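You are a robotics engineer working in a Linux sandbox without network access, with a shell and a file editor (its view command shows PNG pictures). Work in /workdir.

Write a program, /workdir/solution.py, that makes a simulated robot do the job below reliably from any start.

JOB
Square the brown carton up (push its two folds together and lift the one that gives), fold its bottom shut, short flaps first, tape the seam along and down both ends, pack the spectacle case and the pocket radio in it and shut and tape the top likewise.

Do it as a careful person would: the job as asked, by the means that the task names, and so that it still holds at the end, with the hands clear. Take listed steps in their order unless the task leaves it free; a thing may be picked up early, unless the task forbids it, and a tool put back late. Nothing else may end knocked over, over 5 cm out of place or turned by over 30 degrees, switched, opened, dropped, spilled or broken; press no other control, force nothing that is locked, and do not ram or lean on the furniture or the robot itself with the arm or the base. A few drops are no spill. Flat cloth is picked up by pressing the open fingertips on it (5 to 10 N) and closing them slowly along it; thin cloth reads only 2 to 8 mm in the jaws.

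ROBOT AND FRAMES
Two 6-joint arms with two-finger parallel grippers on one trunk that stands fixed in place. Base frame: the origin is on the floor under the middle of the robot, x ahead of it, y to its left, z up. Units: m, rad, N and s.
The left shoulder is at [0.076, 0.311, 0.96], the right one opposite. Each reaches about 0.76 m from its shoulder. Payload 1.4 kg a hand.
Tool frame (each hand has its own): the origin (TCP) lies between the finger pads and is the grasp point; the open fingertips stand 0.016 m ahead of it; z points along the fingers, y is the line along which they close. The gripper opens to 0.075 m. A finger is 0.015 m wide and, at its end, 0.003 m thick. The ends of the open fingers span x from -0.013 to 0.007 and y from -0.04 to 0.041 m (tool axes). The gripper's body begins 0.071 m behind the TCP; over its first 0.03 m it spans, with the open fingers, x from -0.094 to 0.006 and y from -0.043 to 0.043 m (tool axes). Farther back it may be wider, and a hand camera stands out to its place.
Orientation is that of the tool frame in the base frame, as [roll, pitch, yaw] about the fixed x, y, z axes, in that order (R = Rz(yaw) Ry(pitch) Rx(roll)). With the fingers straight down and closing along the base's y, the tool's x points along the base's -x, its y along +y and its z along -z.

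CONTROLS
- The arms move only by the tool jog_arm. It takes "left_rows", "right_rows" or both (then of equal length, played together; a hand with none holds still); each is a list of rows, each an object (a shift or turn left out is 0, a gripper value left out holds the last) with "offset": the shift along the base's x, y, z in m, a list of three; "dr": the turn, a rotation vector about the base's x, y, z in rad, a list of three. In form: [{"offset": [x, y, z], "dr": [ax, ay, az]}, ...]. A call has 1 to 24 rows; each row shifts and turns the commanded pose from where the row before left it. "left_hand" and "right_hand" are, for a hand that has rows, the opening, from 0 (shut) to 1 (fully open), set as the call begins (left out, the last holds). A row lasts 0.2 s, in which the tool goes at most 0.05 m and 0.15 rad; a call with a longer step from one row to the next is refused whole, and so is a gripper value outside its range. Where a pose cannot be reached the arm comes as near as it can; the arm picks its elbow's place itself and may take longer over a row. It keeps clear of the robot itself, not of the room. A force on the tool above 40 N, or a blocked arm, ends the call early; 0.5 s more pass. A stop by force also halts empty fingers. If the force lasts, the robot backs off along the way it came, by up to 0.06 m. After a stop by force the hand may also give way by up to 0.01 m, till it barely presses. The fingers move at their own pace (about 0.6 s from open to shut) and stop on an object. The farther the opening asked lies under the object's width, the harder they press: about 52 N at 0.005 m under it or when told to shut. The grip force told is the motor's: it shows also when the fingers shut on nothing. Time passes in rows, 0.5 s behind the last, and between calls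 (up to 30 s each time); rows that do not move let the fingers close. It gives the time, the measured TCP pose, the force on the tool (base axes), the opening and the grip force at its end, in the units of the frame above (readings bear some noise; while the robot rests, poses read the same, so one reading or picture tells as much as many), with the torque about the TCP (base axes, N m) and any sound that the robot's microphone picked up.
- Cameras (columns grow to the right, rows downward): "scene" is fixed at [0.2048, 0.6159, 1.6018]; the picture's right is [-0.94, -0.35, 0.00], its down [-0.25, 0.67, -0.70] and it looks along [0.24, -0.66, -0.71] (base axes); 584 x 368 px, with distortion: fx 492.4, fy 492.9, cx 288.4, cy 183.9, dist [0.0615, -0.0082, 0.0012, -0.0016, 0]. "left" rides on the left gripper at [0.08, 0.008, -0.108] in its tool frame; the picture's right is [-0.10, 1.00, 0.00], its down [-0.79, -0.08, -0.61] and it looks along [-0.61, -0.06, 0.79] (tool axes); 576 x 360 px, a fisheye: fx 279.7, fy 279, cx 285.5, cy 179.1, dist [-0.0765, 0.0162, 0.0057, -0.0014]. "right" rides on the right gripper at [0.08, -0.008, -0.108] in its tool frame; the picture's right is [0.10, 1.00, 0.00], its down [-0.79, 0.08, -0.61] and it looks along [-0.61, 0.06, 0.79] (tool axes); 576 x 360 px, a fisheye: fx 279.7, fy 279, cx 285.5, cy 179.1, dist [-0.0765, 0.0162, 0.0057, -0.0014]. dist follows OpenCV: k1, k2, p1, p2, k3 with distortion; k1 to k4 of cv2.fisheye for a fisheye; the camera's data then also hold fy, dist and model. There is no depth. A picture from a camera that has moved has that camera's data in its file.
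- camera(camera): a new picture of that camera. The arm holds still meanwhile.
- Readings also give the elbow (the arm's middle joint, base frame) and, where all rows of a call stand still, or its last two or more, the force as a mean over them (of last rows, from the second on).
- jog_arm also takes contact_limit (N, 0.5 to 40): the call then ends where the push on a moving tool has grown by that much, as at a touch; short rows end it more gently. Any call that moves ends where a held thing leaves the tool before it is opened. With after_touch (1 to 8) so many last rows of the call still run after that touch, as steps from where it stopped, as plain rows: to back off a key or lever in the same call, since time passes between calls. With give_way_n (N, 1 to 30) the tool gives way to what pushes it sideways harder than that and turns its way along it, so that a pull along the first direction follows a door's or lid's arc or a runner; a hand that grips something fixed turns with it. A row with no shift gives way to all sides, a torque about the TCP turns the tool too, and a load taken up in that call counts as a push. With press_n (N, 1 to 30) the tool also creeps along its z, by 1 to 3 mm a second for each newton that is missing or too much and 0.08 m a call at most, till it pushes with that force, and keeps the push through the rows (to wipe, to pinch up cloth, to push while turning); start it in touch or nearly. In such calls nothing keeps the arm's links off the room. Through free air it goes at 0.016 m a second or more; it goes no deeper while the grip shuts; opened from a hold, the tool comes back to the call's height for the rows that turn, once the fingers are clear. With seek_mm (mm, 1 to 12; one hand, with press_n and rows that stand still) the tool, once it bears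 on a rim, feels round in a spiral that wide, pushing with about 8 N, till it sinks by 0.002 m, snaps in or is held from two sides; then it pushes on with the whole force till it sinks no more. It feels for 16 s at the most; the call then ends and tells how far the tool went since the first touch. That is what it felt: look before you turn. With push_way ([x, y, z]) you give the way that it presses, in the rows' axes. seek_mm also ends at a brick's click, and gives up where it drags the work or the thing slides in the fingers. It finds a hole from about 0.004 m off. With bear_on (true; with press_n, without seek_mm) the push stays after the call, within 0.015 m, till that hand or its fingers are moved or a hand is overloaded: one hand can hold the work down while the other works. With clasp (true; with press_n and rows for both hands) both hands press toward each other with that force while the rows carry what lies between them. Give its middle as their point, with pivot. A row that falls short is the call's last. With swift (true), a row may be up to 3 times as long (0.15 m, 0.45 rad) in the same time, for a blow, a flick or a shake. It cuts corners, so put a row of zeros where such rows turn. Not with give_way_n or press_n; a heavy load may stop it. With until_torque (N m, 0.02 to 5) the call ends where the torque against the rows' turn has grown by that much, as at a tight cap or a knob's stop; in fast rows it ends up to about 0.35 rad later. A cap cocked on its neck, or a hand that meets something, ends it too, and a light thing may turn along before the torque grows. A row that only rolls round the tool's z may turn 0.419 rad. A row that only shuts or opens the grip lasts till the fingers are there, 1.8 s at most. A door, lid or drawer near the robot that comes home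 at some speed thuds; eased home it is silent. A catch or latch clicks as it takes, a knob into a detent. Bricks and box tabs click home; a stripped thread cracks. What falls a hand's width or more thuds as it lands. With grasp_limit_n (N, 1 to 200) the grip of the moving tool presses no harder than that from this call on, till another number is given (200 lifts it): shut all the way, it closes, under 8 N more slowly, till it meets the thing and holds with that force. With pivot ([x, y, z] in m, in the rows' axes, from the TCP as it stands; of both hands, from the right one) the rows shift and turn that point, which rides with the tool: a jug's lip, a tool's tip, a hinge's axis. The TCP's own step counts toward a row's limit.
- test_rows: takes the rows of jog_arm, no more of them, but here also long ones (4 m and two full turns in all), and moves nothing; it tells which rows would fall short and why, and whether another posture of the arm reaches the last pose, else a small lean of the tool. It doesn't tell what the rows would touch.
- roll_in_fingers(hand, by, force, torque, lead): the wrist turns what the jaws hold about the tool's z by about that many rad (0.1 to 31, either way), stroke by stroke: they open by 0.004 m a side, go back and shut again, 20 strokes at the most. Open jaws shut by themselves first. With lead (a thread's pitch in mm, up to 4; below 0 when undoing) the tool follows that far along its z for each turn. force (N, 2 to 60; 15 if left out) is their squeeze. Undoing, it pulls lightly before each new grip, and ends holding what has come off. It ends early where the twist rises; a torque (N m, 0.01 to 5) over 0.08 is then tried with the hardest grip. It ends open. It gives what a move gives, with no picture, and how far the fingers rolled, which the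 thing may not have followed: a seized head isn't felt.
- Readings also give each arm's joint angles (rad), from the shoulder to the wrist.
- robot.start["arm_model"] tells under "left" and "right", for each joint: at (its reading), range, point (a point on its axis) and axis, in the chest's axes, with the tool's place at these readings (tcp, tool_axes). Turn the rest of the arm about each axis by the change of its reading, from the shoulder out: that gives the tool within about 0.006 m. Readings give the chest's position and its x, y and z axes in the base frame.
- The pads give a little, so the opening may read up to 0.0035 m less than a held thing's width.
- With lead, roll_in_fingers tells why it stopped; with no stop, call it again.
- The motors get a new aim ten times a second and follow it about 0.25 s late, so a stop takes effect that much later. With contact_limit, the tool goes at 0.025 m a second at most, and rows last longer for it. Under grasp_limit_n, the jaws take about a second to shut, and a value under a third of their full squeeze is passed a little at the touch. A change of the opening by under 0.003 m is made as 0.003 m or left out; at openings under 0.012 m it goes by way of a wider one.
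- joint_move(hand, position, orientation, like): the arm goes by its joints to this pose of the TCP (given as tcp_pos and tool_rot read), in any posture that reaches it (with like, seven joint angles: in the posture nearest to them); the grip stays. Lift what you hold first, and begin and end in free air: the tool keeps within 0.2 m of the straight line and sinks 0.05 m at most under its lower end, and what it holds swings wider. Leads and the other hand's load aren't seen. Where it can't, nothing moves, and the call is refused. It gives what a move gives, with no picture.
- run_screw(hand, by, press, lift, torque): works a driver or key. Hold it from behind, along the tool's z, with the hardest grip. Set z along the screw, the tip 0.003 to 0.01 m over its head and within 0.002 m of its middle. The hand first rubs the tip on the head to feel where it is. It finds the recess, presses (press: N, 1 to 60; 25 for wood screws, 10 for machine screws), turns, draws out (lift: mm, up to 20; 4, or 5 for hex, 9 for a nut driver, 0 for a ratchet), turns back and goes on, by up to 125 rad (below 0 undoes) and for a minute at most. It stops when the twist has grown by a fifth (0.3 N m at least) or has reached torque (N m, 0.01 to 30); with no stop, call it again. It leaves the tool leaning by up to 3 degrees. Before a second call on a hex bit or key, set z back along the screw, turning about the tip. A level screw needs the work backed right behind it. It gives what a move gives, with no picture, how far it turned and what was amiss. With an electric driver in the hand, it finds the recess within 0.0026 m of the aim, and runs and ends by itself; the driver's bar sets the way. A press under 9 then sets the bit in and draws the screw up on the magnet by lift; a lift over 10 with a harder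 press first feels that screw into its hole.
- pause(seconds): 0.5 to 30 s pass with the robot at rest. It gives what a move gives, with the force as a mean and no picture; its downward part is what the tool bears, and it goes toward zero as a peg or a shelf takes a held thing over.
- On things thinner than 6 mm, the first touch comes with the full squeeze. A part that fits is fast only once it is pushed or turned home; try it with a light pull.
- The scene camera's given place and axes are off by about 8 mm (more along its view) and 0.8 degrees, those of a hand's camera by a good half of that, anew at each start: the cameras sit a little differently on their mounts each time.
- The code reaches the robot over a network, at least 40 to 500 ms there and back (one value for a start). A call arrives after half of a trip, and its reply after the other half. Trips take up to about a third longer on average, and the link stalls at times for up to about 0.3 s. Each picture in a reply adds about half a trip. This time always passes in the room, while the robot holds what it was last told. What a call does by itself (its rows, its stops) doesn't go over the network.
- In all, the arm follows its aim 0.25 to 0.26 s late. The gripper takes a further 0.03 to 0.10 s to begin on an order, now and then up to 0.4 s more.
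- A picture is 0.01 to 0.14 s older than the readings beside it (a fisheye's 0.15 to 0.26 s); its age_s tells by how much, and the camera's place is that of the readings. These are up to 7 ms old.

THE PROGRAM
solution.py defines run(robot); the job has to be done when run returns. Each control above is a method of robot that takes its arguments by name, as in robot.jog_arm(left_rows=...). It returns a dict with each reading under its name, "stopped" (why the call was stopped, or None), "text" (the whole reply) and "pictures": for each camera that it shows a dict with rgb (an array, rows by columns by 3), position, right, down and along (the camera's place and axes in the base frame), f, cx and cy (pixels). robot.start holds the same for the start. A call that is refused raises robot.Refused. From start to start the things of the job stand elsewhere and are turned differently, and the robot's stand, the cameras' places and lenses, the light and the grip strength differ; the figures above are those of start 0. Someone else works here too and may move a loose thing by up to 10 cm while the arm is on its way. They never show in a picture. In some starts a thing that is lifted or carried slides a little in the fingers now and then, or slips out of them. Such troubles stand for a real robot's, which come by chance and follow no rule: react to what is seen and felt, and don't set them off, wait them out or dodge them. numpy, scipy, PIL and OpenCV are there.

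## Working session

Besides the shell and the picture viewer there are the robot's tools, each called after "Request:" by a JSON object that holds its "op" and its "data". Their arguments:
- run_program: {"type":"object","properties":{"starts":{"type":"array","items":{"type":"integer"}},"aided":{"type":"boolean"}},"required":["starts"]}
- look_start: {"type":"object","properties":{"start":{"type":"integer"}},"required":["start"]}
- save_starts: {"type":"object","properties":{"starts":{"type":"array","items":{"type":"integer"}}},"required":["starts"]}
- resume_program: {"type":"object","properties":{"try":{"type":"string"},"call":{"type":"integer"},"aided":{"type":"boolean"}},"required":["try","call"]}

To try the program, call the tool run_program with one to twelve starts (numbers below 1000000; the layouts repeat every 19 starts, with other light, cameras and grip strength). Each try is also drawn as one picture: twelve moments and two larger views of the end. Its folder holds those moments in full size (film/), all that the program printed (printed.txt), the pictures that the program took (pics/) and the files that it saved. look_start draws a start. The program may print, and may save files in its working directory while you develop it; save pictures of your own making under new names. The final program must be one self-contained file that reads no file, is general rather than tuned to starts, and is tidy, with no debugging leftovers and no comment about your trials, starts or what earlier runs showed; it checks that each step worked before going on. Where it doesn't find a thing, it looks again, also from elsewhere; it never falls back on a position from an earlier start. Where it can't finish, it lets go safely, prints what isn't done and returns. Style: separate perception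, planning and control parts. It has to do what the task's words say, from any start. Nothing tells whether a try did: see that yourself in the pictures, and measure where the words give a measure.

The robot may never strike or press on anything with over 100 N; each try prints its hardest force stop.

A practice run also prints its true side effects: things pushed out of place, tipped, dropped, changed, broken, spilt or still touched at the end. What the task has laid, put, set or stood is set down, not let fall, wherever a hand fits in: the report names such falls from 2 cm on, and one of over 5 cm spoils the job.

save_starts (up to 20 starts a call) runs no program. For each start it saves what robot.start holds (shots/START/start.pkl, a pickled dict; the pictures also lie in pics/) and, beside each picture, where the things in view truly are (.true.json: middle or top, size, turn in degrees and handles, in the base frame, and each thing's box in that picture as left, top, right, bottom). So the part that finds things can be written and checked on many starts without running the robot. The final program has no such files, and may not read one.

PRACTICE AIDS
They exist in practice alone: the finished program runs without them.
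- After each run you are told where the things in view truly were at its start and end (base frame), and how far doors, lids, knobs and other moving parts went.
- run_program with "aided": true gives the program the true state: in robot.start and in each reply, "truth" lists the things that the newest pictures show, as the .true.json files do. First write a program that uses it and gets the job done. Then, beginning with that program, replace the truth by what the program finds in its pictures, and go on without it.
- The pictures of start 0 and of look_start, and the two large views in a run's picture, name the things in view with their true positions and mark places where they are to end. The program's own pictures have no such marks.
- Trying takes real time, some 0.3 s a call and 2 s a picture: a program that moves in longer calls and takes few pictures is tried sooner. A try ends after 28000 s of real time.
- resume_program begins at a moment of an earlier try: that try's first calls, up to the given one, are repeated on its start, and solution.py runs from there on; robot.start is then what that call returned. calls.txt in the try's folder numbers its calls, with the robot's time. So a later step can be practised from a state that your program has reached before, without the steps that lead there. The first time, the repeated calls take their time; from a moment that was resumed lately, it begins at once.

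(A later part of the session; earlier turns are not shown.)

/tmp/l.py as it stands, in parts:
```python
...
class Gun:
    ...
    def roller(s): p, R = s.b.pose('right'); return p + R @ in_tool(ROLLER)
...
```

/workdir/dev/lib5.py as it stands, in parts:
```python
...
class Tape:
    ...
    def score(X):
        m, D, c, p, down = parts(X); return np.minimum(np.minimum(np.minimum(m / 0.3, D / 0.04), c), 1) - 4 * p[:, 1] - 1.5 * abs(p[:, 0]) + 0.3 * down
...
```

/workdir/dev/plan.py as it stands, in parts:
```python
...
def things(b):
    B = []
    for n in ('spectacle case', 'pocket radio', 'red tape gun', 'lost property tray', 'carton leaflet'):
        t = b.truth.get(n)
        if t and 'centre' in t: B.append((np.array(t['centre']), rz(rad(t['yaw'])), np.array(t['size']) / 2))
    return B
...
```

View /workdir/pics/a.png

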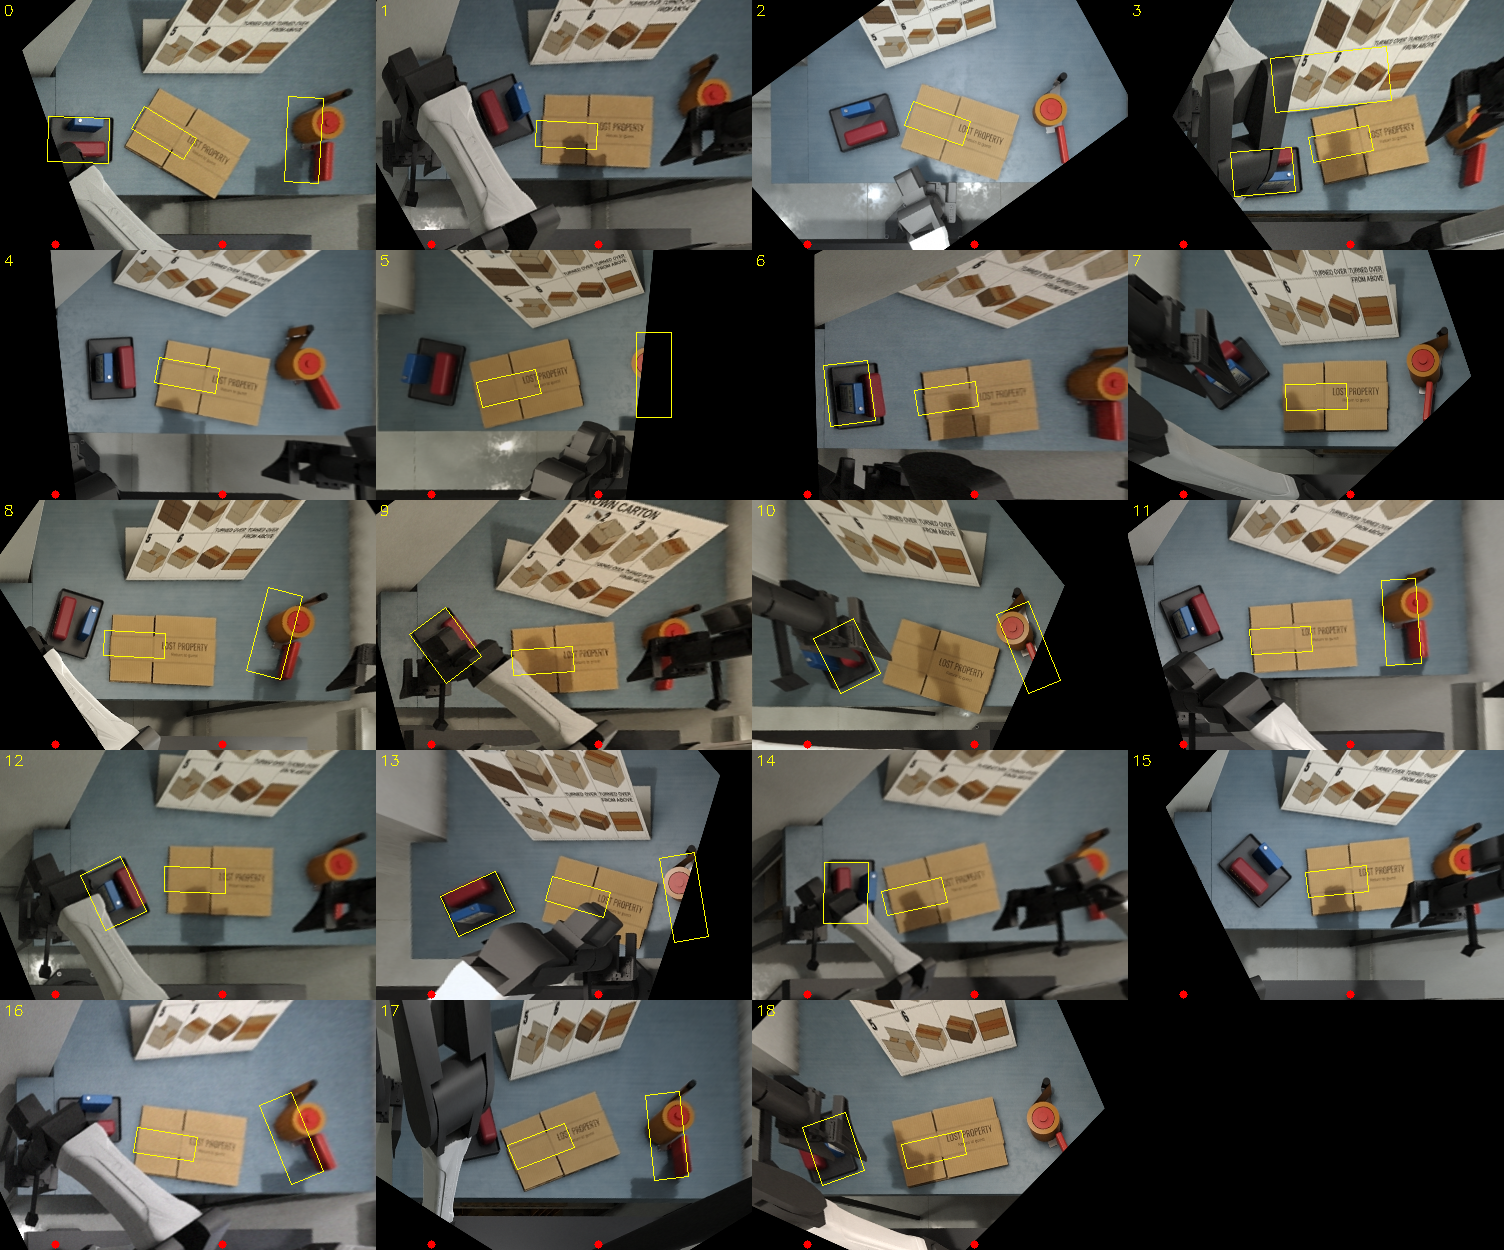

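```bash
mkdir -p /workdir/dev/src; cd /workdir
cd dev/src; cat > 1_geometry.py <<'EOF'
"""Squares up a flat carton, tapes its bottom shut, packs it and tapes its top shut, with two arms.

Lengths are in metres, forces in newtons; angles are in degrees unless they belong to a joint or a rotation vector.
The parts, in order: geometry, the robot's model, the things' models, perception, planning, control, skills, the job.
"""
from collections import namedtuple
from dataclasses import dataclass, replace

import cv2
import numpy as np
from scipy.spatial.transform import Rotation


class Trouble(Exception):
    """A step did not come out as it should."""


# ======================================================================================================================
# Geometry
# ======================================================================================================================
UP = np.array([0.0, 0.0, 1.0])
ZERO = np.zeros(3)
TABLE = 0.735
Box = namedtuple('Box', 'centre axes half')


def norm(v):
    return np.linalg.norm(v, axis=-1)


def unit(v):
    return np.asarray(v, float) / (norm(v)[..., None] + 1e-12)


def cos(degrees):
    return np.cos(np.radians(degrees))


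def sin(degrees):
    return np.sin(np.radians(degrees))


def wrap(degrees, period=360):
    return (degrees + period / 2) % period - period / 2


def heading(degrees):
    return np.array([cos(degrees), sin(degrees), 0.0])


def bearing(v):
    return np.degrees(np.arctan2(v[1], v[0]))


def about(axis, radians):
    """Rotation matrices about the x (0), y (1) or z (2) axis."""
    radians = np.asarray(radians, float)
    i, j = (axis + 1) % 3, (axis + 2) % 3
    m = np.zeros(radians.shape + (3, 3))
    m[..., axis, axis] = 1
    m[..., i, i] = m[..., j, j] = np.cos(radians)
    m[..., j, i] = np.sin(radians)
    m[..., i, j] = -m[..., j, i]
    return m


def yawed(degrees):
    return about(2, np.radians(degrees))


def turned(vector):
    """Rotation matrices of rotation vectors."""
    vector = np.array(vector, float)
    return Rotation.from_rotvec(vector.reshape(-1, 3)).as_matrix().reshape(vector.shape + (3,))


def turn_between(a, b):
    return Rotation.from_matrix(b @ np.swapaxes(a, -1, -2)).as_rotvec()


def frame(z, x):
    """The axes whose z is given and whose x is as near to the given one as can be."""
    z = unit(z)
    y = unit(np.cross(z, x))
    return np.stack([np.cross(y, z), y, z], -1)


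def tool(yaw, tilt, roll=0):
    """Tool axes: fingers down, then rolled about themselves and swung out by tilt toward the heading yaw."""
    return yawed(yaw) @ about(1, -np.radians(tilt)) @ yawed(roll) @ np.diag([-1.0, 1.0, -1.0])


def span(low, high):
    return Box(np.add(low, high) / 2, np.eye(3), np.subtract(high, low) / 2)


def placed(boxes, origin, axes):
    return [Box(origin + axes @ b.centre, axes @ b.axes, b.half) for b in boxes]


def box_distance(points, boxes):
    """Signed distance from each point to the nearest box."""
    nearest = np.full(points.shape[:-1], 9.0)
    for box in boxes:
        d = np.abs((points - box.centre) @ box.axes) - box.half
        nearest = np.minimum(nearest, norm(np.maximum(d, 0)) + np.minimum(d.max(-1), 0))
    return nearest


def sphere_distance(points, spheres):
    """Distance from each point to the nearest sphere; a sphere is a row x, y, z, radius."""
    centres = spheres[:, :3]
    squares = (points ** 2).sum(-1)[..., None] - 2 * points @ centres.T + (centres ** 2).sum(-1)
    return (np.sqrt(np.maximum(squares, 0)) - spheres[:, 3]).min(-1)


def maximise(score, start, spread, count=64, rounds=8):
    """Cross-entropy search; score takes rows of parameters. Gives the best score and its parameters."""
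    rng = np.random.default_rng(0)
    mean, spread = np.array(start, float), np.array(spread, float)
    best = (-np.inf, mean)
    for _ in range(rounds):
        trials = mean + spread * rng.normal(size=(count, len(mean)))
        trials[0] = best[1]
        scores = score(trials)
        elite = np.argsort(-scores)[:count // 8]
        best = (scores[elite[0]], trials[elite[0]])
        mean, spread = trials[elite].mean(0), 0.7 * trials[elite].std(0) + 0.3 * spread
    return best


EOF
cat > 2_robot.py <<'EOF'
# ======================================================================================================================
# The robot's model
# ======================================================================================================================
HANDS = ('left', 'right')
OTHER = {'left': 'right', 'right': 'left'}
OPEN = 0.075
TIP = np.array([-0.003, 0.0, 0.016])
TRUNK = span((-0.3, -0.42, 0), (0.15, 0.42, 0.89))


class Arm:
    """Joints: a yaw, three pitches, the wrist's yaw and its roll. At zero the upper arm stands, the rest is level."""
    LOW = np.array([-2.58, -1.536, -1.25, -1.536, -1.5, -2.06])
    HIGH = np.array([2.58, 2.06, 1.483, 1.536, 1.5, 2.06])
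    STIFFNESS = np.array([80.0, 80.0, 80.0, 10.0, 10.0, 10.0])
    SHOULDER, UPPER, FORE, WRIST = 0.02, 0.264, np.array([0.245, 0.0, 0.06]), 0.074
    FLANGE = np.array([[0.0, 0.0, 1.0], [0.0, 1.0, 0.0], [-1.0, 0.0, 0.0]])
    TCP = np.array([0.044, 0.0, 0.1663])
    LINK_RADII = np.array([0.036, 0.04, 0.04, 0.045, 0.05])

    def __init__(self, base):
        self.base = np.array(base)

    def chain(self, q):
        """The TCP, the tool's axes, and a point and the direction of each joint's axis."""
        plane = about(2, q[..., 0])
        upper, fore, link = (plane @ about(1, q[..., 1:k].sum(-1)) for k in (2, 3, 4))
        shoulder = self.base + self.SHOULDER * plane[..., 0]
        elbow = shoulder + self.UPPER * upper[..., 2]
        wrist = elbow + fore @ self.FORE
        flange = wrist + self.WRIST * link[..., 0]
        axes = link @ about(2, q[..., 4]) @ about(0, q[..., 5]) @ self.FLANGE
        points = np.stack([0 * shoulder + self.base, shoulder, elbow, wrist, flange, flange], -2)
        ways = np.stack([plane[..., 2], plane[..., 1], plane[..., 1], plane[..., 1], link[..., 2], axes[..., 2]], -2)
        return flange + axes @ self.TCP, axes, points, ways

    def pose(self, q):
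        return self.chain(q)[:2]

    def solve(self, tcp, axes):
        """The joint angles for a pose, and by how much they stay within their ranges."""
        flange = tcp - axes @ self.TCP - self.base
        yaw = np.arctan2(flange[..., 1], flange[..., 0])
        m = about(2, -yaw) @ axes @ self.FLANGE.T
        pitch = np.arctan2(-m[..., 2, 0], m[..., 0, 0])
        out = norm(flange[..., :2]) - self.SHOULDER - self.WRIST * np.cos(pitch)
        up = flange[..., 2] + self.WRIST * np.sin(pitch)
        a, b, c = self.UPPER, norm(self.FORE), np.hypot(out, up)
        bend = np.arccos(np.clip((c * c - a * a - b * b) / (2 * a * b), -1, 1))
        shoulder = np.arctan2(out, up) - np.arctan2(b * np.sin(bend), a + b * np.cos(bend))
        elbow = bend - np.pi / 2 + np.arctan2(self.FORE[2], self.FORE[0])
        q = np.stack([yaw, shoulder, elbow, wrap(pitch - shoulder - elbow, 2 * np.pi),
                      np.arcsin(np.clip(m[..., 1, 0], -1, 1)), np.arctan2(-m[..., 1, 2], m[..., 1, 1])], -1)
        return q, np.minimum(np.minimum(q - self.LOW, self.HIGH - q).min(-1), 10 * (a + b - c))

    def lead(self, q, at, force):
        """How far the joints' aims must lie ahead of q for the tool's point `at` to push with a force."""
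        tcp, axes, points, ways = self.chain(q)
        return np.cross(ways, (tcp + axes @ at)[..., None, :] - points) @ force / self.STIFFNESS

    def spheres(self, q, hand):
        """Spheres round the hand (given in its own frame) and the links, in the base frame."""
        tcp, axes, points, ways = self.chain(q)
        elbow, wrist = points[..., 2, :], points[..., 3, :]
        motor = points[..., 4, :] + 0.055 * ways[..., 4, :]
        links = np.stack([motor] + [wrist + (elbow - wrist) * t for t in np.linspace(0, 1, 4)], -2)
        centres = np.concatenate([tcp[..., None, :] + hand[:, :3] @ np.swapaxes(axes, -1, -2), links], -2)
        radii = np.broadcast_to(np.r_[hand[:, 3], self.LINK_RADII][:, None], centres.shape[:-1] + (1,))
        return np.concatenate([centres, radii], -1)


ARMS = {'left': Arm((0.06, 0.3, 0.96)), 'right': Arm((0.06, -0.3, 0.96))}


def hand_spheres(gap):
    """Spheres that fill the wedge-shaped fingers, the gripper's body and the camera on its stalk."""
    fingers = ((0.0, (-0.022, 0.003), 0.002, 0.003), (-0.02, (-0.043, -0.02, 0.002), 0.005, 0.005),
               (-0.04, (-0.065, -0.035, 0.0), 0.009, 0.008), (-0.058, (-0.083, -0.045, -0.007), 0.015, 0.014))
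    spheres = [(x, side * (gap / 2 + y), z, r) for z, xs, y, r in fingers for x in xs for side in (-1, 1)]
    spheres += [(x, y, -0.085, 0.016) for x in (-0.08, -0.045, -0.008) for y in (-0.033, 0, 0.033)]
    spheres += [(-0.044, 0, z, 0.034) for z in (-0.12, -0.15, -0.18)]
    return np.array(spheres + [(0.09, 0, -0.118, 0.018), (0.06, 0, -0.12, 0.008), (0.03, 0, -0.12, 0.008)])


def tip_toward(axes, way):
    """The point of the shut fingertips that first meets a surface lying in that direction."""
    return TIP + np.array([0.005, 0.002, 0]) * np.clip(way @ axes / 0.25, -1, 1)


def camera_mount(hand):
    """The hand camera's place and its axes (right, down, along) in the tool frame."""
    side = 1 if hand == 'right' else -1
    return np.array([0.08, -0.008 * side, -0.108]), frame([-0.61, 0.06 * side, 0.79], [0.1 * side, 1, 0])


EOF
cat > 3_things.py <<'EOF'
# ======================================================================================================================
# The things' models
# ======================================================================================================================
CARD = 0.0033
HALF_LENGTH, HALF_WIDTH, HALF_HEIGHT, FLAP = 0.11, 0.075, 0.0456, 0.0764
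END, SIDE, RIM = HALF_LENGTH + CARD, HALF_WIDTH + CARD, HALF_HEIGHT + CARD
LEFT, RIGHT, NEAR, FAR = range(4)
OUTWARD = np.array([(-1.0, 0, 0), (1.0, 0, 0), (0, -1.0, 0), (0, 1.0, 0)])
HINGE_HEIGHT = np.array([0.0416, 0.0416, HALF_HEIGHT, HALF_HEIGHT])


@dataclass(frozen=True)
class Carton:
    """The carton, standing or lying on a long wall with one mouth toward the robot.

    Its x axis runs along it to the right, its z axis out of the upper (or near) mouth. `corner` is the angle between
    its walls, `flaps` are the angles by which the flaps of that mouth are folded in, `shut` tells of the other mouth.
    """
    x: float
    y: float
    yaw: float
    lying: bool = True
    corner: float = 90.0
    flaps: tuple = (0.0, 0.0, 0.0, 0.0)
    shut: bool = False

    @property
    def axes(self):
        return yawed(self.yaw) @ about(0, np.pi / 2 * self.lying)

    @property
    def along(self):
        return heading(self.yaw)

    @property
    def across(self):
        return heading(self.yaw + 90)

    @property
    def depth(self):
        """From the middle to the lower (or far) end."""
        return RIM if self.shut else HALF_HEIGHT + FLAP

    @property
    def centre(self):
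        standing = CARD + HALF_WIDTH * sin(self.corner) if self.lying else self.depth
        return np.array([self.x, self.y, TABLE + standing])

    @property
    def top(self):
        return self.centre + RIM * UP

    def hinge(self, wall):
        """The middle of a wall's inner face and that face's outward normal, in the carton's own frame."""
        slant = np.array([cos(self.corner), sin(self.corner), 0.0])
        if wall in (NEAR, FAR):
            return OUTWARD[wall][1] * HALF_WIDTH * slant, OUTWARD[wall]
        return OUTWARD[wall] * HALF_LENGTH, OUTWARD[wall][0] * np.cross(slant, UP)

    def flap(self, wall, angle, mouth=1):
        """A flap's hinge, its direction from there and its outer face's normal, in the carton's own frame."""
        middle, out = self.hinge(wall)
        way = mouth * UP * cos(angle) - out * sin(angle)
        return middle + mouth * HINGE_HEIGHT[wall] * UP, way, out * cos(angle) + mouth * UP * sin(angle)

    def on_flap(self, wall, angle, reach, side=0.0):
        """A point on a flap's outer face, `reach` from the hinge and `side` along it, and the face's normal."""
        hinge, way, normal = self.flap(wall, angle)
        point = hinge + reach * way + CARD * normal + side * np.array([wall >= NEAR, wall < NEAR, 0])
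        return self.centre + self.axes @ point, self.axes @ normal

    def parts(self):
        boxes = []
        for wall in range(4):
            middle, out = self.hinge(wall)
            half = HALF_WIDTH if wall < NEAR else HALF_LENGTH
            boxes.append(Box(middle + out * CARD / 2, frame(out, UP), np.array([HINGE_HEIGHT[wall], half, CARD / 2])))
            for mouth, angle in ((1, self.flaps[wall]), (-1, 90 * self.shut)):
                hinge, way, normal = self.flap(wall, angle, mouth)
                boxes.append(Box(hinge + way * FLAP / 2 + normal * CARD / 2, frame(normal, way),
                                 np.array([FLAP / 2, half - 0.002, CARD / 2])))
        return placed(boxes, self.centre, self.axes)

    def hull(self):
        rise = HALF_HEIGHT + CARD + FLAP * max(cos(min(self.flaps)), 0)
        half = np.array([END + HALF_WIDTH * abs(cos(self.corner)), HALF_WIDTH * sin(self.corner) + CARD,
                         (rise + self.depth) / 2])
        return placed([Box((rise - self.depth) / 2 * UP, np.eye(3), half)], self.centre, self.axes)


@dataclass(frozen=True)
class Item:
    """A block-shaped thing that stands on a surface at height `base`; its x axis is its long one."""
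    x: float
    y: float
    yaw: float
    size: tuple
    base: float = TABLE

    @property
    def centre(self):
        return np.array([self.x, self.y, self.base + self.size[2] / 2])

    def parts(self):
        return [Box(self.centre, yawed(self.yaw), np.array(self.size) / 2)]


SIZES = {'spectacle case': (0.15, 0.052, 0.036), 'pocket radio': (0.1, 0.03, 0.062)}
TRAY_SIZE, TRAY_FLOOR = (0.22, 0.16, 0.014), TABLE + 0.004


@dataclass(frozen=True)
class Gun:
    """The tape gun on its side. Its origin is where it is gripped, its x axis runs along the handle to the roller."""
    x: float
    y: float
    yaw: float

    HEIGHT, WEIGHT = 0.021, 5.0
    ROLL, ROLL_RADIUS = np.array([0.111, 0.027, 0.008]), 0.053
    ROLLER, ROLLER_RADIUS = np.array([0.216, -0.032, 0.008]), 0.012
    MASS_CENTRE = np.array([0.085, 0.018, 0.008])
    HANDLE = span((-0.078, -0.011, -0.016), (0.042, 0.011, 0.032))

    @property
    def centre(self):
        return np.array([self.x, self.y, TABLE + self.HEIGHT])

    @classmethod
    def own_parts(cls):
        """The handle, and the roll as a twelve-sided prism."""
        half = np.array([cls.ROLL_RADIUS * 0.983, cls.ROLL_RADIUS * 0.263, 0.025])
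        return [cls.HANDLE] + [Box(cls.ROLL, yawed(a), half) for a in range(0, 180, 30)]

    @classmethod
    def own_spheres(cls):
        spheres = [(x, 0, z, 0.014) for x in (-0.068, -0.035, 0, 0.035) for z in (-0.004, 0.02)]
        spheres += [(*(cls.ROLL + 0.028 * heading(a)), 0.031) for a in range(0, 360, 60)]
        nose = ((0.216, -0.032), (0.193, -0.012), (0.17, -0.002))
        return np.array(spheres + [(x, y, z, 0.013) for x, y in nose for z in (-0.009, 0.025)])

    def parts(self):
        return placed(self.own_parts(), self.centre, yawed(self.yaw))

    def hull(self):
        body = [self.HANDLE, Box(self.ROLL, np.eye(3), np.array([0.05, 0.05, 0.029])),
                span((0.14, -0.044, -0.021), (0.228, 0.01, 0.035))]
        return placed(body, self.centre, yawed(self.yaw))


class World:
    """What is known of the things on the table."""

    def __init__(self):
        self.carton = self.gun = self.gun_home = None
        self.items = {}
        self.fixed = []
        self.front = None

    def surroundings(self, without=None):
        """All obstacles but the carton."""
        boxes = self.fixed + [item.parts()[0] for name, item in self.items.items() if name != without]
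        return boxes + (self.gun.hull() if self.gun and without != 'gun' else [])

    def obstacles(self, without=None):
        return self.surroundings(without) + (self.carton.hull() if self.carton else [])


EOF
```

```text
(no output)
```

```bash
cd /workdir; ls; ls dev dev/src; wc -l dev/*.py dev/src/*
```

```text
dev
pics
runs
shots
solution.py
start0
dev:
e1.py
e10.py
e11.py
e12.py
e13.py
e14.py
e15.py
e16.py
e17.py
e18.py
e19.py
e2.py
e20.py
e21.py
e22.py
e23.py
e24.py
e25.py
e26.py
e27.py
e3.py
e4.py
e5.py
e6.py
e7.py
e8.py
e9.py
lay.py
lib0.py
lib1.py
lib2.py
lib3.py
lib4.py
lib5.py
lib6.py
mk.sh
mont.py
plan.py
s1.py
s2.py
s3.py
s4.py
sim.py
simr.py
src
t0.py
t1.py
t2.py

dev/src:
1_geometry.py
2_robot.py
3_things.py
    26 dev/e1.py
    97 dev/e10.py
    79 dev/e11.py
     5 dev/e12.py
    19 dev/e13.py
    23 dev/e14.py
    39 dev/e15.py
    23 dev/e16.py
    20 dev/e17.py
    13 dev/e18.py
    18 dev/e19.py
    20 dev/e2.py
     9 dev/e20.py
    13 dev/e21.py
    16 dev/e22.py
    15 dev/e23.py
    24 dev/e24.py
    27 dev/e25.py
    12 dev/e26.py
    10 dev/e27.py
    26 dev/e3.py
    16 dev/e4.py
    47 dev/e5.py
    44 dev/e6.py
     7 dev/e7.py
    70 dev/e8.py
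    78 dev/e9.py
    21 dev/lay.py
   207 dev/lib0.py
   220 dev/lib1.py
    27 dev/lib2.py
    58 dev/lib3.py
    35 dev/lib4.py
    42 dev/lib5.py
    25 dev/lib6.py
    11 dev/mont.py
   113 dev/plan.py
    25 dev/s1.py
    25 dev/s2.py
    18 dev/s3.py
    13 dev/s4.py
    20 dev/sim.py
     7 dev/simr.py
     4 dev/t0.py
     5 dev/t1.py
     9 dev/t2.py
   131 dev/src/1_geometry.py
    95 dev/src/2_robot.py
   168 dev/src/3_things.py
  2075 total
```

```bash
cd /workdir/dev/src; cat 1_geometry.py 2_robot.py 3_things.py
```

```text
"""Squares up a flat carton, tapes its bottom shut, packs it and tapes its top shut, with two arms.

Lengths are in metres, forces in newtons; angles are in degrees unless they belong to a joint or a rotation vector.
The parts, in order: geometry, the robot's model, the things' models, perception, planning, control, skills, the job.
"""
from collections import namedtuple
from dataclasses import dataclass, replace

import cv2
import numpy as np
from scipy.spatial.transform import Rotation


class Trouble(Exception):
    """A step did not come out as it should."""


# ======================================================================================================================
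# Geometry
# ======================================================================================================================
UP = np.array([0.0, 0.0, 1.0])
ZERO = np.zeros(3)
TABLE = 0.735
Box = namedtuple('Box', 'centre axes half')


def norm(v):
    return np.linalg.norm(v, axis=-1)


def unit(v):
    return np.asarray(v, float) / (norm(v)[..., None] + 1e-12)


def cos(degrees):
    return np.cos(np.radians(degrees))


def sin(degrees):
    return np.sin(np.radians(degrees))


def wrap(degrees, period=360):
    return (degrees + period / 2) % period - period / 2


def heading(degrees):
    return np.array([cos(degrees), sin(degrees), 0.0])


def bearing(v):
    return np.degrees(np.arctan2(v[1], v[0]))


def about(axis, radians):
    """Rotation matrices about the x (0), y (1) or z (2) axis."""
    radians = np.asarray(radians, float)
    i, j = (axis + 1) % 3, (axis + 2) % 3
    m = np.zeros(radians.shape + (3, 3))
    m[..., axis, axis] = 1
    m[..., i, i] = m[..., j, j] = np.cos(radians)
    m[..., j, i] = np.sin(radians)
    m[..., i, j] = -m[..., j, i]
    return m


def yawed(degrees):
    return about(2, np.radians(degrees))


def turned(vector):
    """Rotation matrices of rotation vectors."""
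    vector = np.array(vector, float)
    return Rotation.from_rotvec(vector.reshape(-1, 3)).as_matrix().reshape(vector.shape + (3,))


def turn_between(a, b):
    return Rotation.from_matrix(b @ np.swapaxes(a, -1, -2)).as_rotvec()


def frame(z, x):
    """The axes whose z is given and whose x is as near to the given one as can be."""
    z = unit(z)
    y = unit(np.cross(z, x))
    return np.stack([np.cross(y, z), y, z], -1)


def tool(yaw, tilt, roll=0):
    """Tool axes: fingers down, then rolled about themselves and swung out by tilt toward the heading yaw."""
    return yawed(yaw) @ about(1, -np.radians(tilt)) @ yawed(roll) @ np.diag([-1.0, 1.0, -1.0])


def span(low, high):
    return Box(np.add(low, high) / 2, np.eye(3), np.subtract(high, low) / 2)


def placed(boxes, origin, axes):
    return [Box(origin + axes @ b.centre, axes @ b.axes, b.half) for b in boxes]


def box_distance(points, boxes):
    """Signed distance from each point to the nearest box."""
    nearest = np.full(points.shape[:-1], 9.0)
    for box in boxes:
        d = np.abs((points - box.centre) @ box.axes) - box.half
        nearest = np.minimum(nearest, norm(np.maximum(d, 0)) + np.minimum(d.max(-1), 0))
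    return nearest


def sphere_distance(points, spheres):
    """Distance from each point to the nearest sphere; a sphere is a row x, y, z, radius."""
    centres = spheres[:, :3]
    squares = (points ** 2).sum(-1)[..., None] - 2 * points @ centres.T + (centres ** 2).sum(-1)
    return (np.sqrt(np.maximum(squares, 0)) - spheres[:, 3]).min(-1)


def maximise(score, start, spread, count=64, rounds=8):
    """Cross-entropy search; score takes rows of parameters. Gives the best score and its parameters."""
    rng = np.random.default_rng(0)
    mean, spread = np.array(start, float), np.array(spread, float)
    best = (-np.inf, mean)
    for _ in range(rounds):
        trials = mean + spread * rng.normal(size=(count, len(mean)))
        trials[0] = best[1]
        scores = score(trials)
        elite = np.argsort(-scores)[:count // 8]
        best = (scores[elite[0]], trials[elite[0]])
        mean, spread = trials[elite].mean(0), 0.7 * trials[elite].std(0) + 0.3 * spread
    return best


# ======================================================================================================================
# The robot's model
# ======================================================================================================================
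HANDS = ('left', 'right')
OTHER = {'left': 'right', 'right': 'left'}
OPEN = 0.075
TIP = np.array([-0.003, 0.0, 0.016])
TRUNK = span((-0.3, -0.42, 0), (0.15, 0.42, 0.89))


class Arm:
    """Joints: a yaw, three pitches, the wrist's yaw and its roll. At zero the upper arm stands, the rest is level."""
    LOW = np.array([-2.58, -1.536, -1.25, -1.536, -1.5, -2.06])
    HIGH = np.array([2.58, 2.06, 1.483, 1.536, 1.5, 2.06])
    STIFFNESS = np.array([80.0, 80.0, 80.0, 10.0, 10.0, 10.0])
    SHOULDER, UPPER, FORE, WRIST = 0.02, 0.264, np.array([0.245, 0.0, 0.06]), 0.074
    FLANGE = np.array([[0.0, 0.0, 1.0], [0.0, 1.0, 0.0], [-1.0, 0.0, 0.0]])
    TCP = np.array([0.044, 0.0, 0.1663])
    LINK_RADII = np.array([0.036, 0.04, 0.04, 0.045, 0.05])

    def __init__(self, base):
        self.base = np.array(base)

    def chain(self, q):
        """The TCP, the tool's axes, and a point and the direction of each joint's axis."""
        plane = about(2, q[..., 0])
        upper, fore, link = (plane @ about(1, q[..., 1:k].sum(-1)) for k in (2, 3, 4))
        shoulder = self.base + self.SHOULDER * plane[..., 0]
        elbow = shoulder + self.UPPER * upper[..., 2]
        wrist = elbow + fore @ self.FORE
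        flange = wrist + self.WRIST * link[..., 0]
        axes = link @ about(2, q[..., 4]) @ about(0, q[..., 5]) @ self.FLANGE
        points = np.stack([0 * shoulder + self.base, shoulder, elbow, wrist, flange, flange], -2)
        ways = np.stack([plane[..., 2], plane[..., 1], plane[..., 1], plane[..., 1], link[..., 2], axes[..., 2]], -2)
        return flange + axes @ self.TCP, axes, points, ways

    def pose(self, q):
        return self.chain(q)[:2]

    def solve(self, tcp, axes):
        """The joint angles for a pose, and by how much they stay within their ranges."""
        flange = tcp - axes @ self.TCP - self.base
        yaw = np.arctan2(flange[..., 1], flange[..., 0])
        m = about(2, -yaw) @ axes @ self.FLANGE.T
        pitch = np.arctan2(-m[..., 2, 0], m[..., 0, 0])
        out = norm(flange[..., :2]) - self.SHOULDER - self.WRIST * np.cos(pitch)
        up = flange[..., 2] + self.WRIST * np.sin(pitch)
        a, b, c = self.UPPER, norm(self.FORE), np.hypot(out, up)
        bend = np.arccos(np.clip((c * c - a * a - b * b) / (2 * a * b), -1, 1))
        shoulder = np.arctan2(out, up) - np.arctan2(b * np.sin(bend), a + b * np.cos(bend))
        elbow = bend - np.pi / 2 + np.arctan2(self.FORE[2], self.FORE[0])
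        q = np.stack([yaw, shoulder, elbow, wrap(pitch - shoulder - elbow, 2 * np.pi),
                      np.arcsin(np.clip(m[..., 1, 0], -1, 1)), np.arctan2(-m[..., 1, 2], m[..., 1, 1])], -1)
        return q, np.minimum(np.minimum(q - self.LOW, self.HIGH - q).min(-1), 10 * (a + b - c))

    def lead(self, q, at, force):
        """How far the joints' aims must lie ahead of q for the tool's point `at` to push with a force."""
        tcp, axes, points, ways = self.chain(q)
        return np.cross(ways, (tcp + axes @ at)[..., None, :] - points) @ force / self.STIFFNESS

    def spheres(self, q, hand):
        """Spheres round the hand (given in its own frame) and the links, in the base frame."""
        tcp, axes, points, ways = self.chain(q)
        elbow, wrist = points[..., 2, :], points[..., 3, :]
        motor = points[..., 4, :] + 0.055 * ways[..., 4, :]
        links = np.stack([motor] + [wrist + (elbow - wrist) * t for t in np.linspace(0, 1, 4)], -2)
        centres = np.concatenate([tcp[..., None, :] + hand[:, :3] @ np.swapaxes(axes, -1, -2), links], -2)
        radii = np.broadcast_to(np.r_[hand[:, 3], self.LINK_RADII][:, None], centres.shape[:-1] + (1,))
        return np.concatenate([centres, radii], -1)


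ARMS = {'left': Arm((0.06, 0.3, 0.96)), 'right': Arm((0.06, -0.3, 0.96))}


def hand_spheres(gap):
    """Spheres that fill the wedge-shaped fingers, the gripper's body and the camera on its stalk."""
    fingers = ((0.0, (-0.022, 0.003), 0.002, 0.003), (-0.02, (-0.043, -0.02, 0.002), 0.005, 0.005),
               (-0.04, (-0.065, -0.035, 0.0), 0.009, 0.008), (-0.058, (-0.083, -0.045, -0.007), 0.015, 0.014))
    spheres = [(x, side * (gap / 2 + y), z, r) for z, xs, y, r in fingers for x in xs for side in (-1, 1)]
    spheres += [(x, y, -0.085, 0.016) for x in (-0.08, -0.045, -0.008) for y in (-0.033, 0, 0.033)]
    spheres += [(-0.044, 0, z, 0.034) for z in (-0.12, -0.15, -0.18)]
    return np.array(spheres + [(0.09, 0, -0.118, 0.018), (0.06, 0, -0.12, 0.008), (0.03, 0, -0.12, 0.008)])


def tip_toward(axes, way):
    """The point of the shut fingertips that first meets a surface lying in that direction."""
    return TIP + np.array([0.005, 0.002, 0]) * np.clip(way @ axes / 0.25, -1, 1)


def camera_mount(hand):
    """The hand camera's place and its axes (right, down, along) in the tool frame."""
    side = 1 if hand == 'right' else -1
    return np.array([0.08, -0.008 * side, -0.108]), frame([-0.61, 0.06 * side, 0.79], [0.1 * side, 1, 0])


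# ======================================================================================================================
# The things' models
# ======================================================================================================================
CARD = 0.0033
HALF_LENGTH, HALF_WIDTH, HALF_HEIGHT, FLAP = 0.11, 0.075, 0.0456, 0.0764
END, SIDE, RIM = HALF_LENGTH + CARD, HALF_WIDTH + CARD, HALF_HEIGHT + CARD
LEFT, RIGHT, NEAR, FAR = range(4)
OUTWARD = np.array([(-1.0, 0, 0), (1.0, 0, 0), (0, -1.0, 0), (0, 1.0, 0)])
HINGE_HEIGHT = np.array([0.0416, 0.0416, HALF_HEIGHT, HALF_HEIGHT])


@dataclass(frozen=True)
class Carton:
    """The carton, standing or lying on a long wall with one mouth toward the robot.

    Its x axis runs along it to the right, its z axis out of the upper (or near) mouth. `corner` is the angle between
    its walls, `flaps` are the angles by which the flaps of that mouth are folded in, `shut` tells of the other mouth.
    """
    x: float
    y: float
    yaw: float
    lying: bool = True
    corner: float = 90.0
    flaps: tuple = (0.0, 0.0, 0.0, 0.0)
    shut: bool = False

    @property
    def axes(self):
        return yawed(self.yaw) @ about(0, np.pi / 2 * self.lying)

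    @property
    def along(self):
        return heading(self.yaw)

    @property
    def across(self):
        return heading(self.yaw + 90)

    @property
    def depth(self):
        """From the middle to the lower (or far) end."""
        return RIM if self.shut else HALF_HEIGHT + FLAP

    @property
    def centre(self):
        standing = CARD + HALF_WIDTH * sin(self.corner) if self.lying else self.depth
        return np.array([self.x, self.y, TABLE + standing])

    @property
    def top(self):
        return self.centre + RIM * UP

    def hinge(self, wall):
        """The middle of a wall's inner face and that face's outward normal, in the carton's own frame."""
        slant = np.array([cos(self.corner), sin(self.corner), 0.0])
        if wall in (NEAR, FAR):
            return OUTWARD[wall][1] * HALF_WIDTH * slant, OUTWARD[wall]
        return OUTWARD[wall] * HALF_LENGTH, OUTWARD[wall][0] * np.cross(slant, UP)

    def flap(self, wall, angle, mouth=1):
        """A flap's hinge, its direction from there and its outer face's normal, in the carton's own frame."""
        middle, out = self.hinge(wall)
        way = mouth * UP * cos(angle) - out * sin(angle)
        return middle + mouth * HINGE_HEIGHT[wall] * UP, way, out * cos(angle) + mouth * UP * sin(angle)

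    def on_flap(self, wall, angle, reach, side=0.0):
        """A point on a flap's outer face, `reach` from the hinge and `side` along it, and the face's normal."""
        hinge, way, normal = self.flap(wall, angle)
        point = hinge + reach * way + CARD * normal + side * np.array([wall >= NEAR, wall < NEAR, 0])
        return self.centre + self.axes @ point, self.axes @ normal

    def parts(self):
        boxes = []
        for wall in range(4):
            middle, out = self.hinge(wall)
            half = HALF_WIDTH if wall < NEAR else HALF_LENGTH
            boxes.append(Box(middle + out * CARD / 2, frame(out, UP), np.array([HINGE_HEIGHT[wall], half, CARD / 2])))
            for mouth, angle in ((1, self.flaps[wall]), (-1, 90 * self.shut)):
                hinge, way, normal = self.flap(wall, angle, mouth)
                boxes.append(Box(hinge + way * FLAP / 2 + normal * CARD / 2, frame(normal, way),
                                 np.array([FLAP / 2, half - 0.002, CARD / 2])))
        return placed(boxes, self.centre, self.axes)

    def hull(self):
        rise = HALF_HEIGHT + CARD + FLAP * max(cos(min(self.flaps)), 0)
        half = np.array([END + HALF_WIDTH * abs(cos(self.corner)), HALF_WIDTH * sin(self.corner) + CARD,
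                         (rise + self.depth) / 2])
        return placed([Box((rise - self.depth) / 2 * UP, np.eye(3), half)], self.centre, self.axes)


@dataclass(frozen=True)
class Item:
    """A block-shaped thing that stands on a surface at height `base`; its x axis is its long one."""
    x: float
    y: float
    yaw: float
    size: tuple
    base: float = TABLE

    @property
    def centre(self):
        return np.array([self.x, self.y, self.base + self.size[2] / 2])

    def parts(self):
        return [Box(self.centre, yawed(self.yaw), np.array(self.size) / 2)]


SIZES = {'spectacle case': (0.15, 0.052, 0.036), 'pocket radio': (0.1, 0.03, 0.062)}
TRAY_SIZE, TRAY_FLOOR = (0.22, 0.16, 0.014), TABLE + 0.004


@dataclass(frozen=True)
class Gun:
    """The tape gun on its side. Its origin is where it is gripped, its x axis runs along the handle to the roller."""
    x: float
    y: float
    yaw: float

    HEIGHT, WEIGHT = 0.021, 5.0
    ROLL, ROLL_RADIUS = np.array([0.111, 0.027, 0.008]), 0.053
    ROLLER, ROLLER_RADIUS = np.array([0.216, -0.032, 0.008]), 0.012
    MASS_CENTRE = np.array([0.085, 0.018, 0.008])
    HANDLE = span((-0.078, -0.011, -0.016), (0.042, 0.011, 0.032))

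    @property
    def centre(self):
        return np.array([self.x, self.y, TABLE + self.HEIGHT])

    @classmethod
    def own_parts(cls):
        """The handle, and the roll as a twelve-sided prism."""
        half = np.array([cls.ROLL_RADIUS * 0.983, cls.ROLL_RADIUS * 0.263, 0.025])
        return [cls.HANDLE] + [Box(cls.ROLL, yawed(a), half) for a in range(0, 180, 30)]

    @classmethod
    def own_spheres(cls):
        spheres = [(x, 0, z, 0.014) for x in (-0.068, -0.035, 0, 0.035) for z in (-0.004, 0.02)]
        spheres += [(*(cls.ROLL + 0.028 * heading(a)), 0.031) for a in range(0, 360, 60)]
        nose = ((0.216, -0.032), (0.193, -0.012), (0.17, -0.002))
        return np.array(spheres + [(x, y, z, 0.013) for x, y in nose for z in (-0.009, 0.025)])

    def parts(self):
        return placed(self.own_parts(), self.centre, yawed(self.yaw))

    def hull(self):
        body = [self.HANDLE, Box(self.ROLL, np.eye(3), np.array([0.05, 0.05, 0.029])),
                span((0.14, -0.044, -0.021), (0.228, 0.01, 0.035))]
        return placed(body, self.centre, yawed(self.yaw))


class World:
    """What is known of the things on the table."""

    def __init__(self):
        self.carton = self.gun = self.gun_home = None
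        self.items = {}
        self.fixed = []
        self.front = None

    def surroundings(self, without=None):
        """All obstacles but the carton."""
        boxes = self.fixed + [item.parts()[0] for name, item in self.items.items() if name != without]
        return boxes + (self.gun.hull() if self.gun and without != 'gun' else [])

    def obstacles(self, without=None):
        return self.surroundings(without) + (self.carton.hull() if self.carton else [])
```

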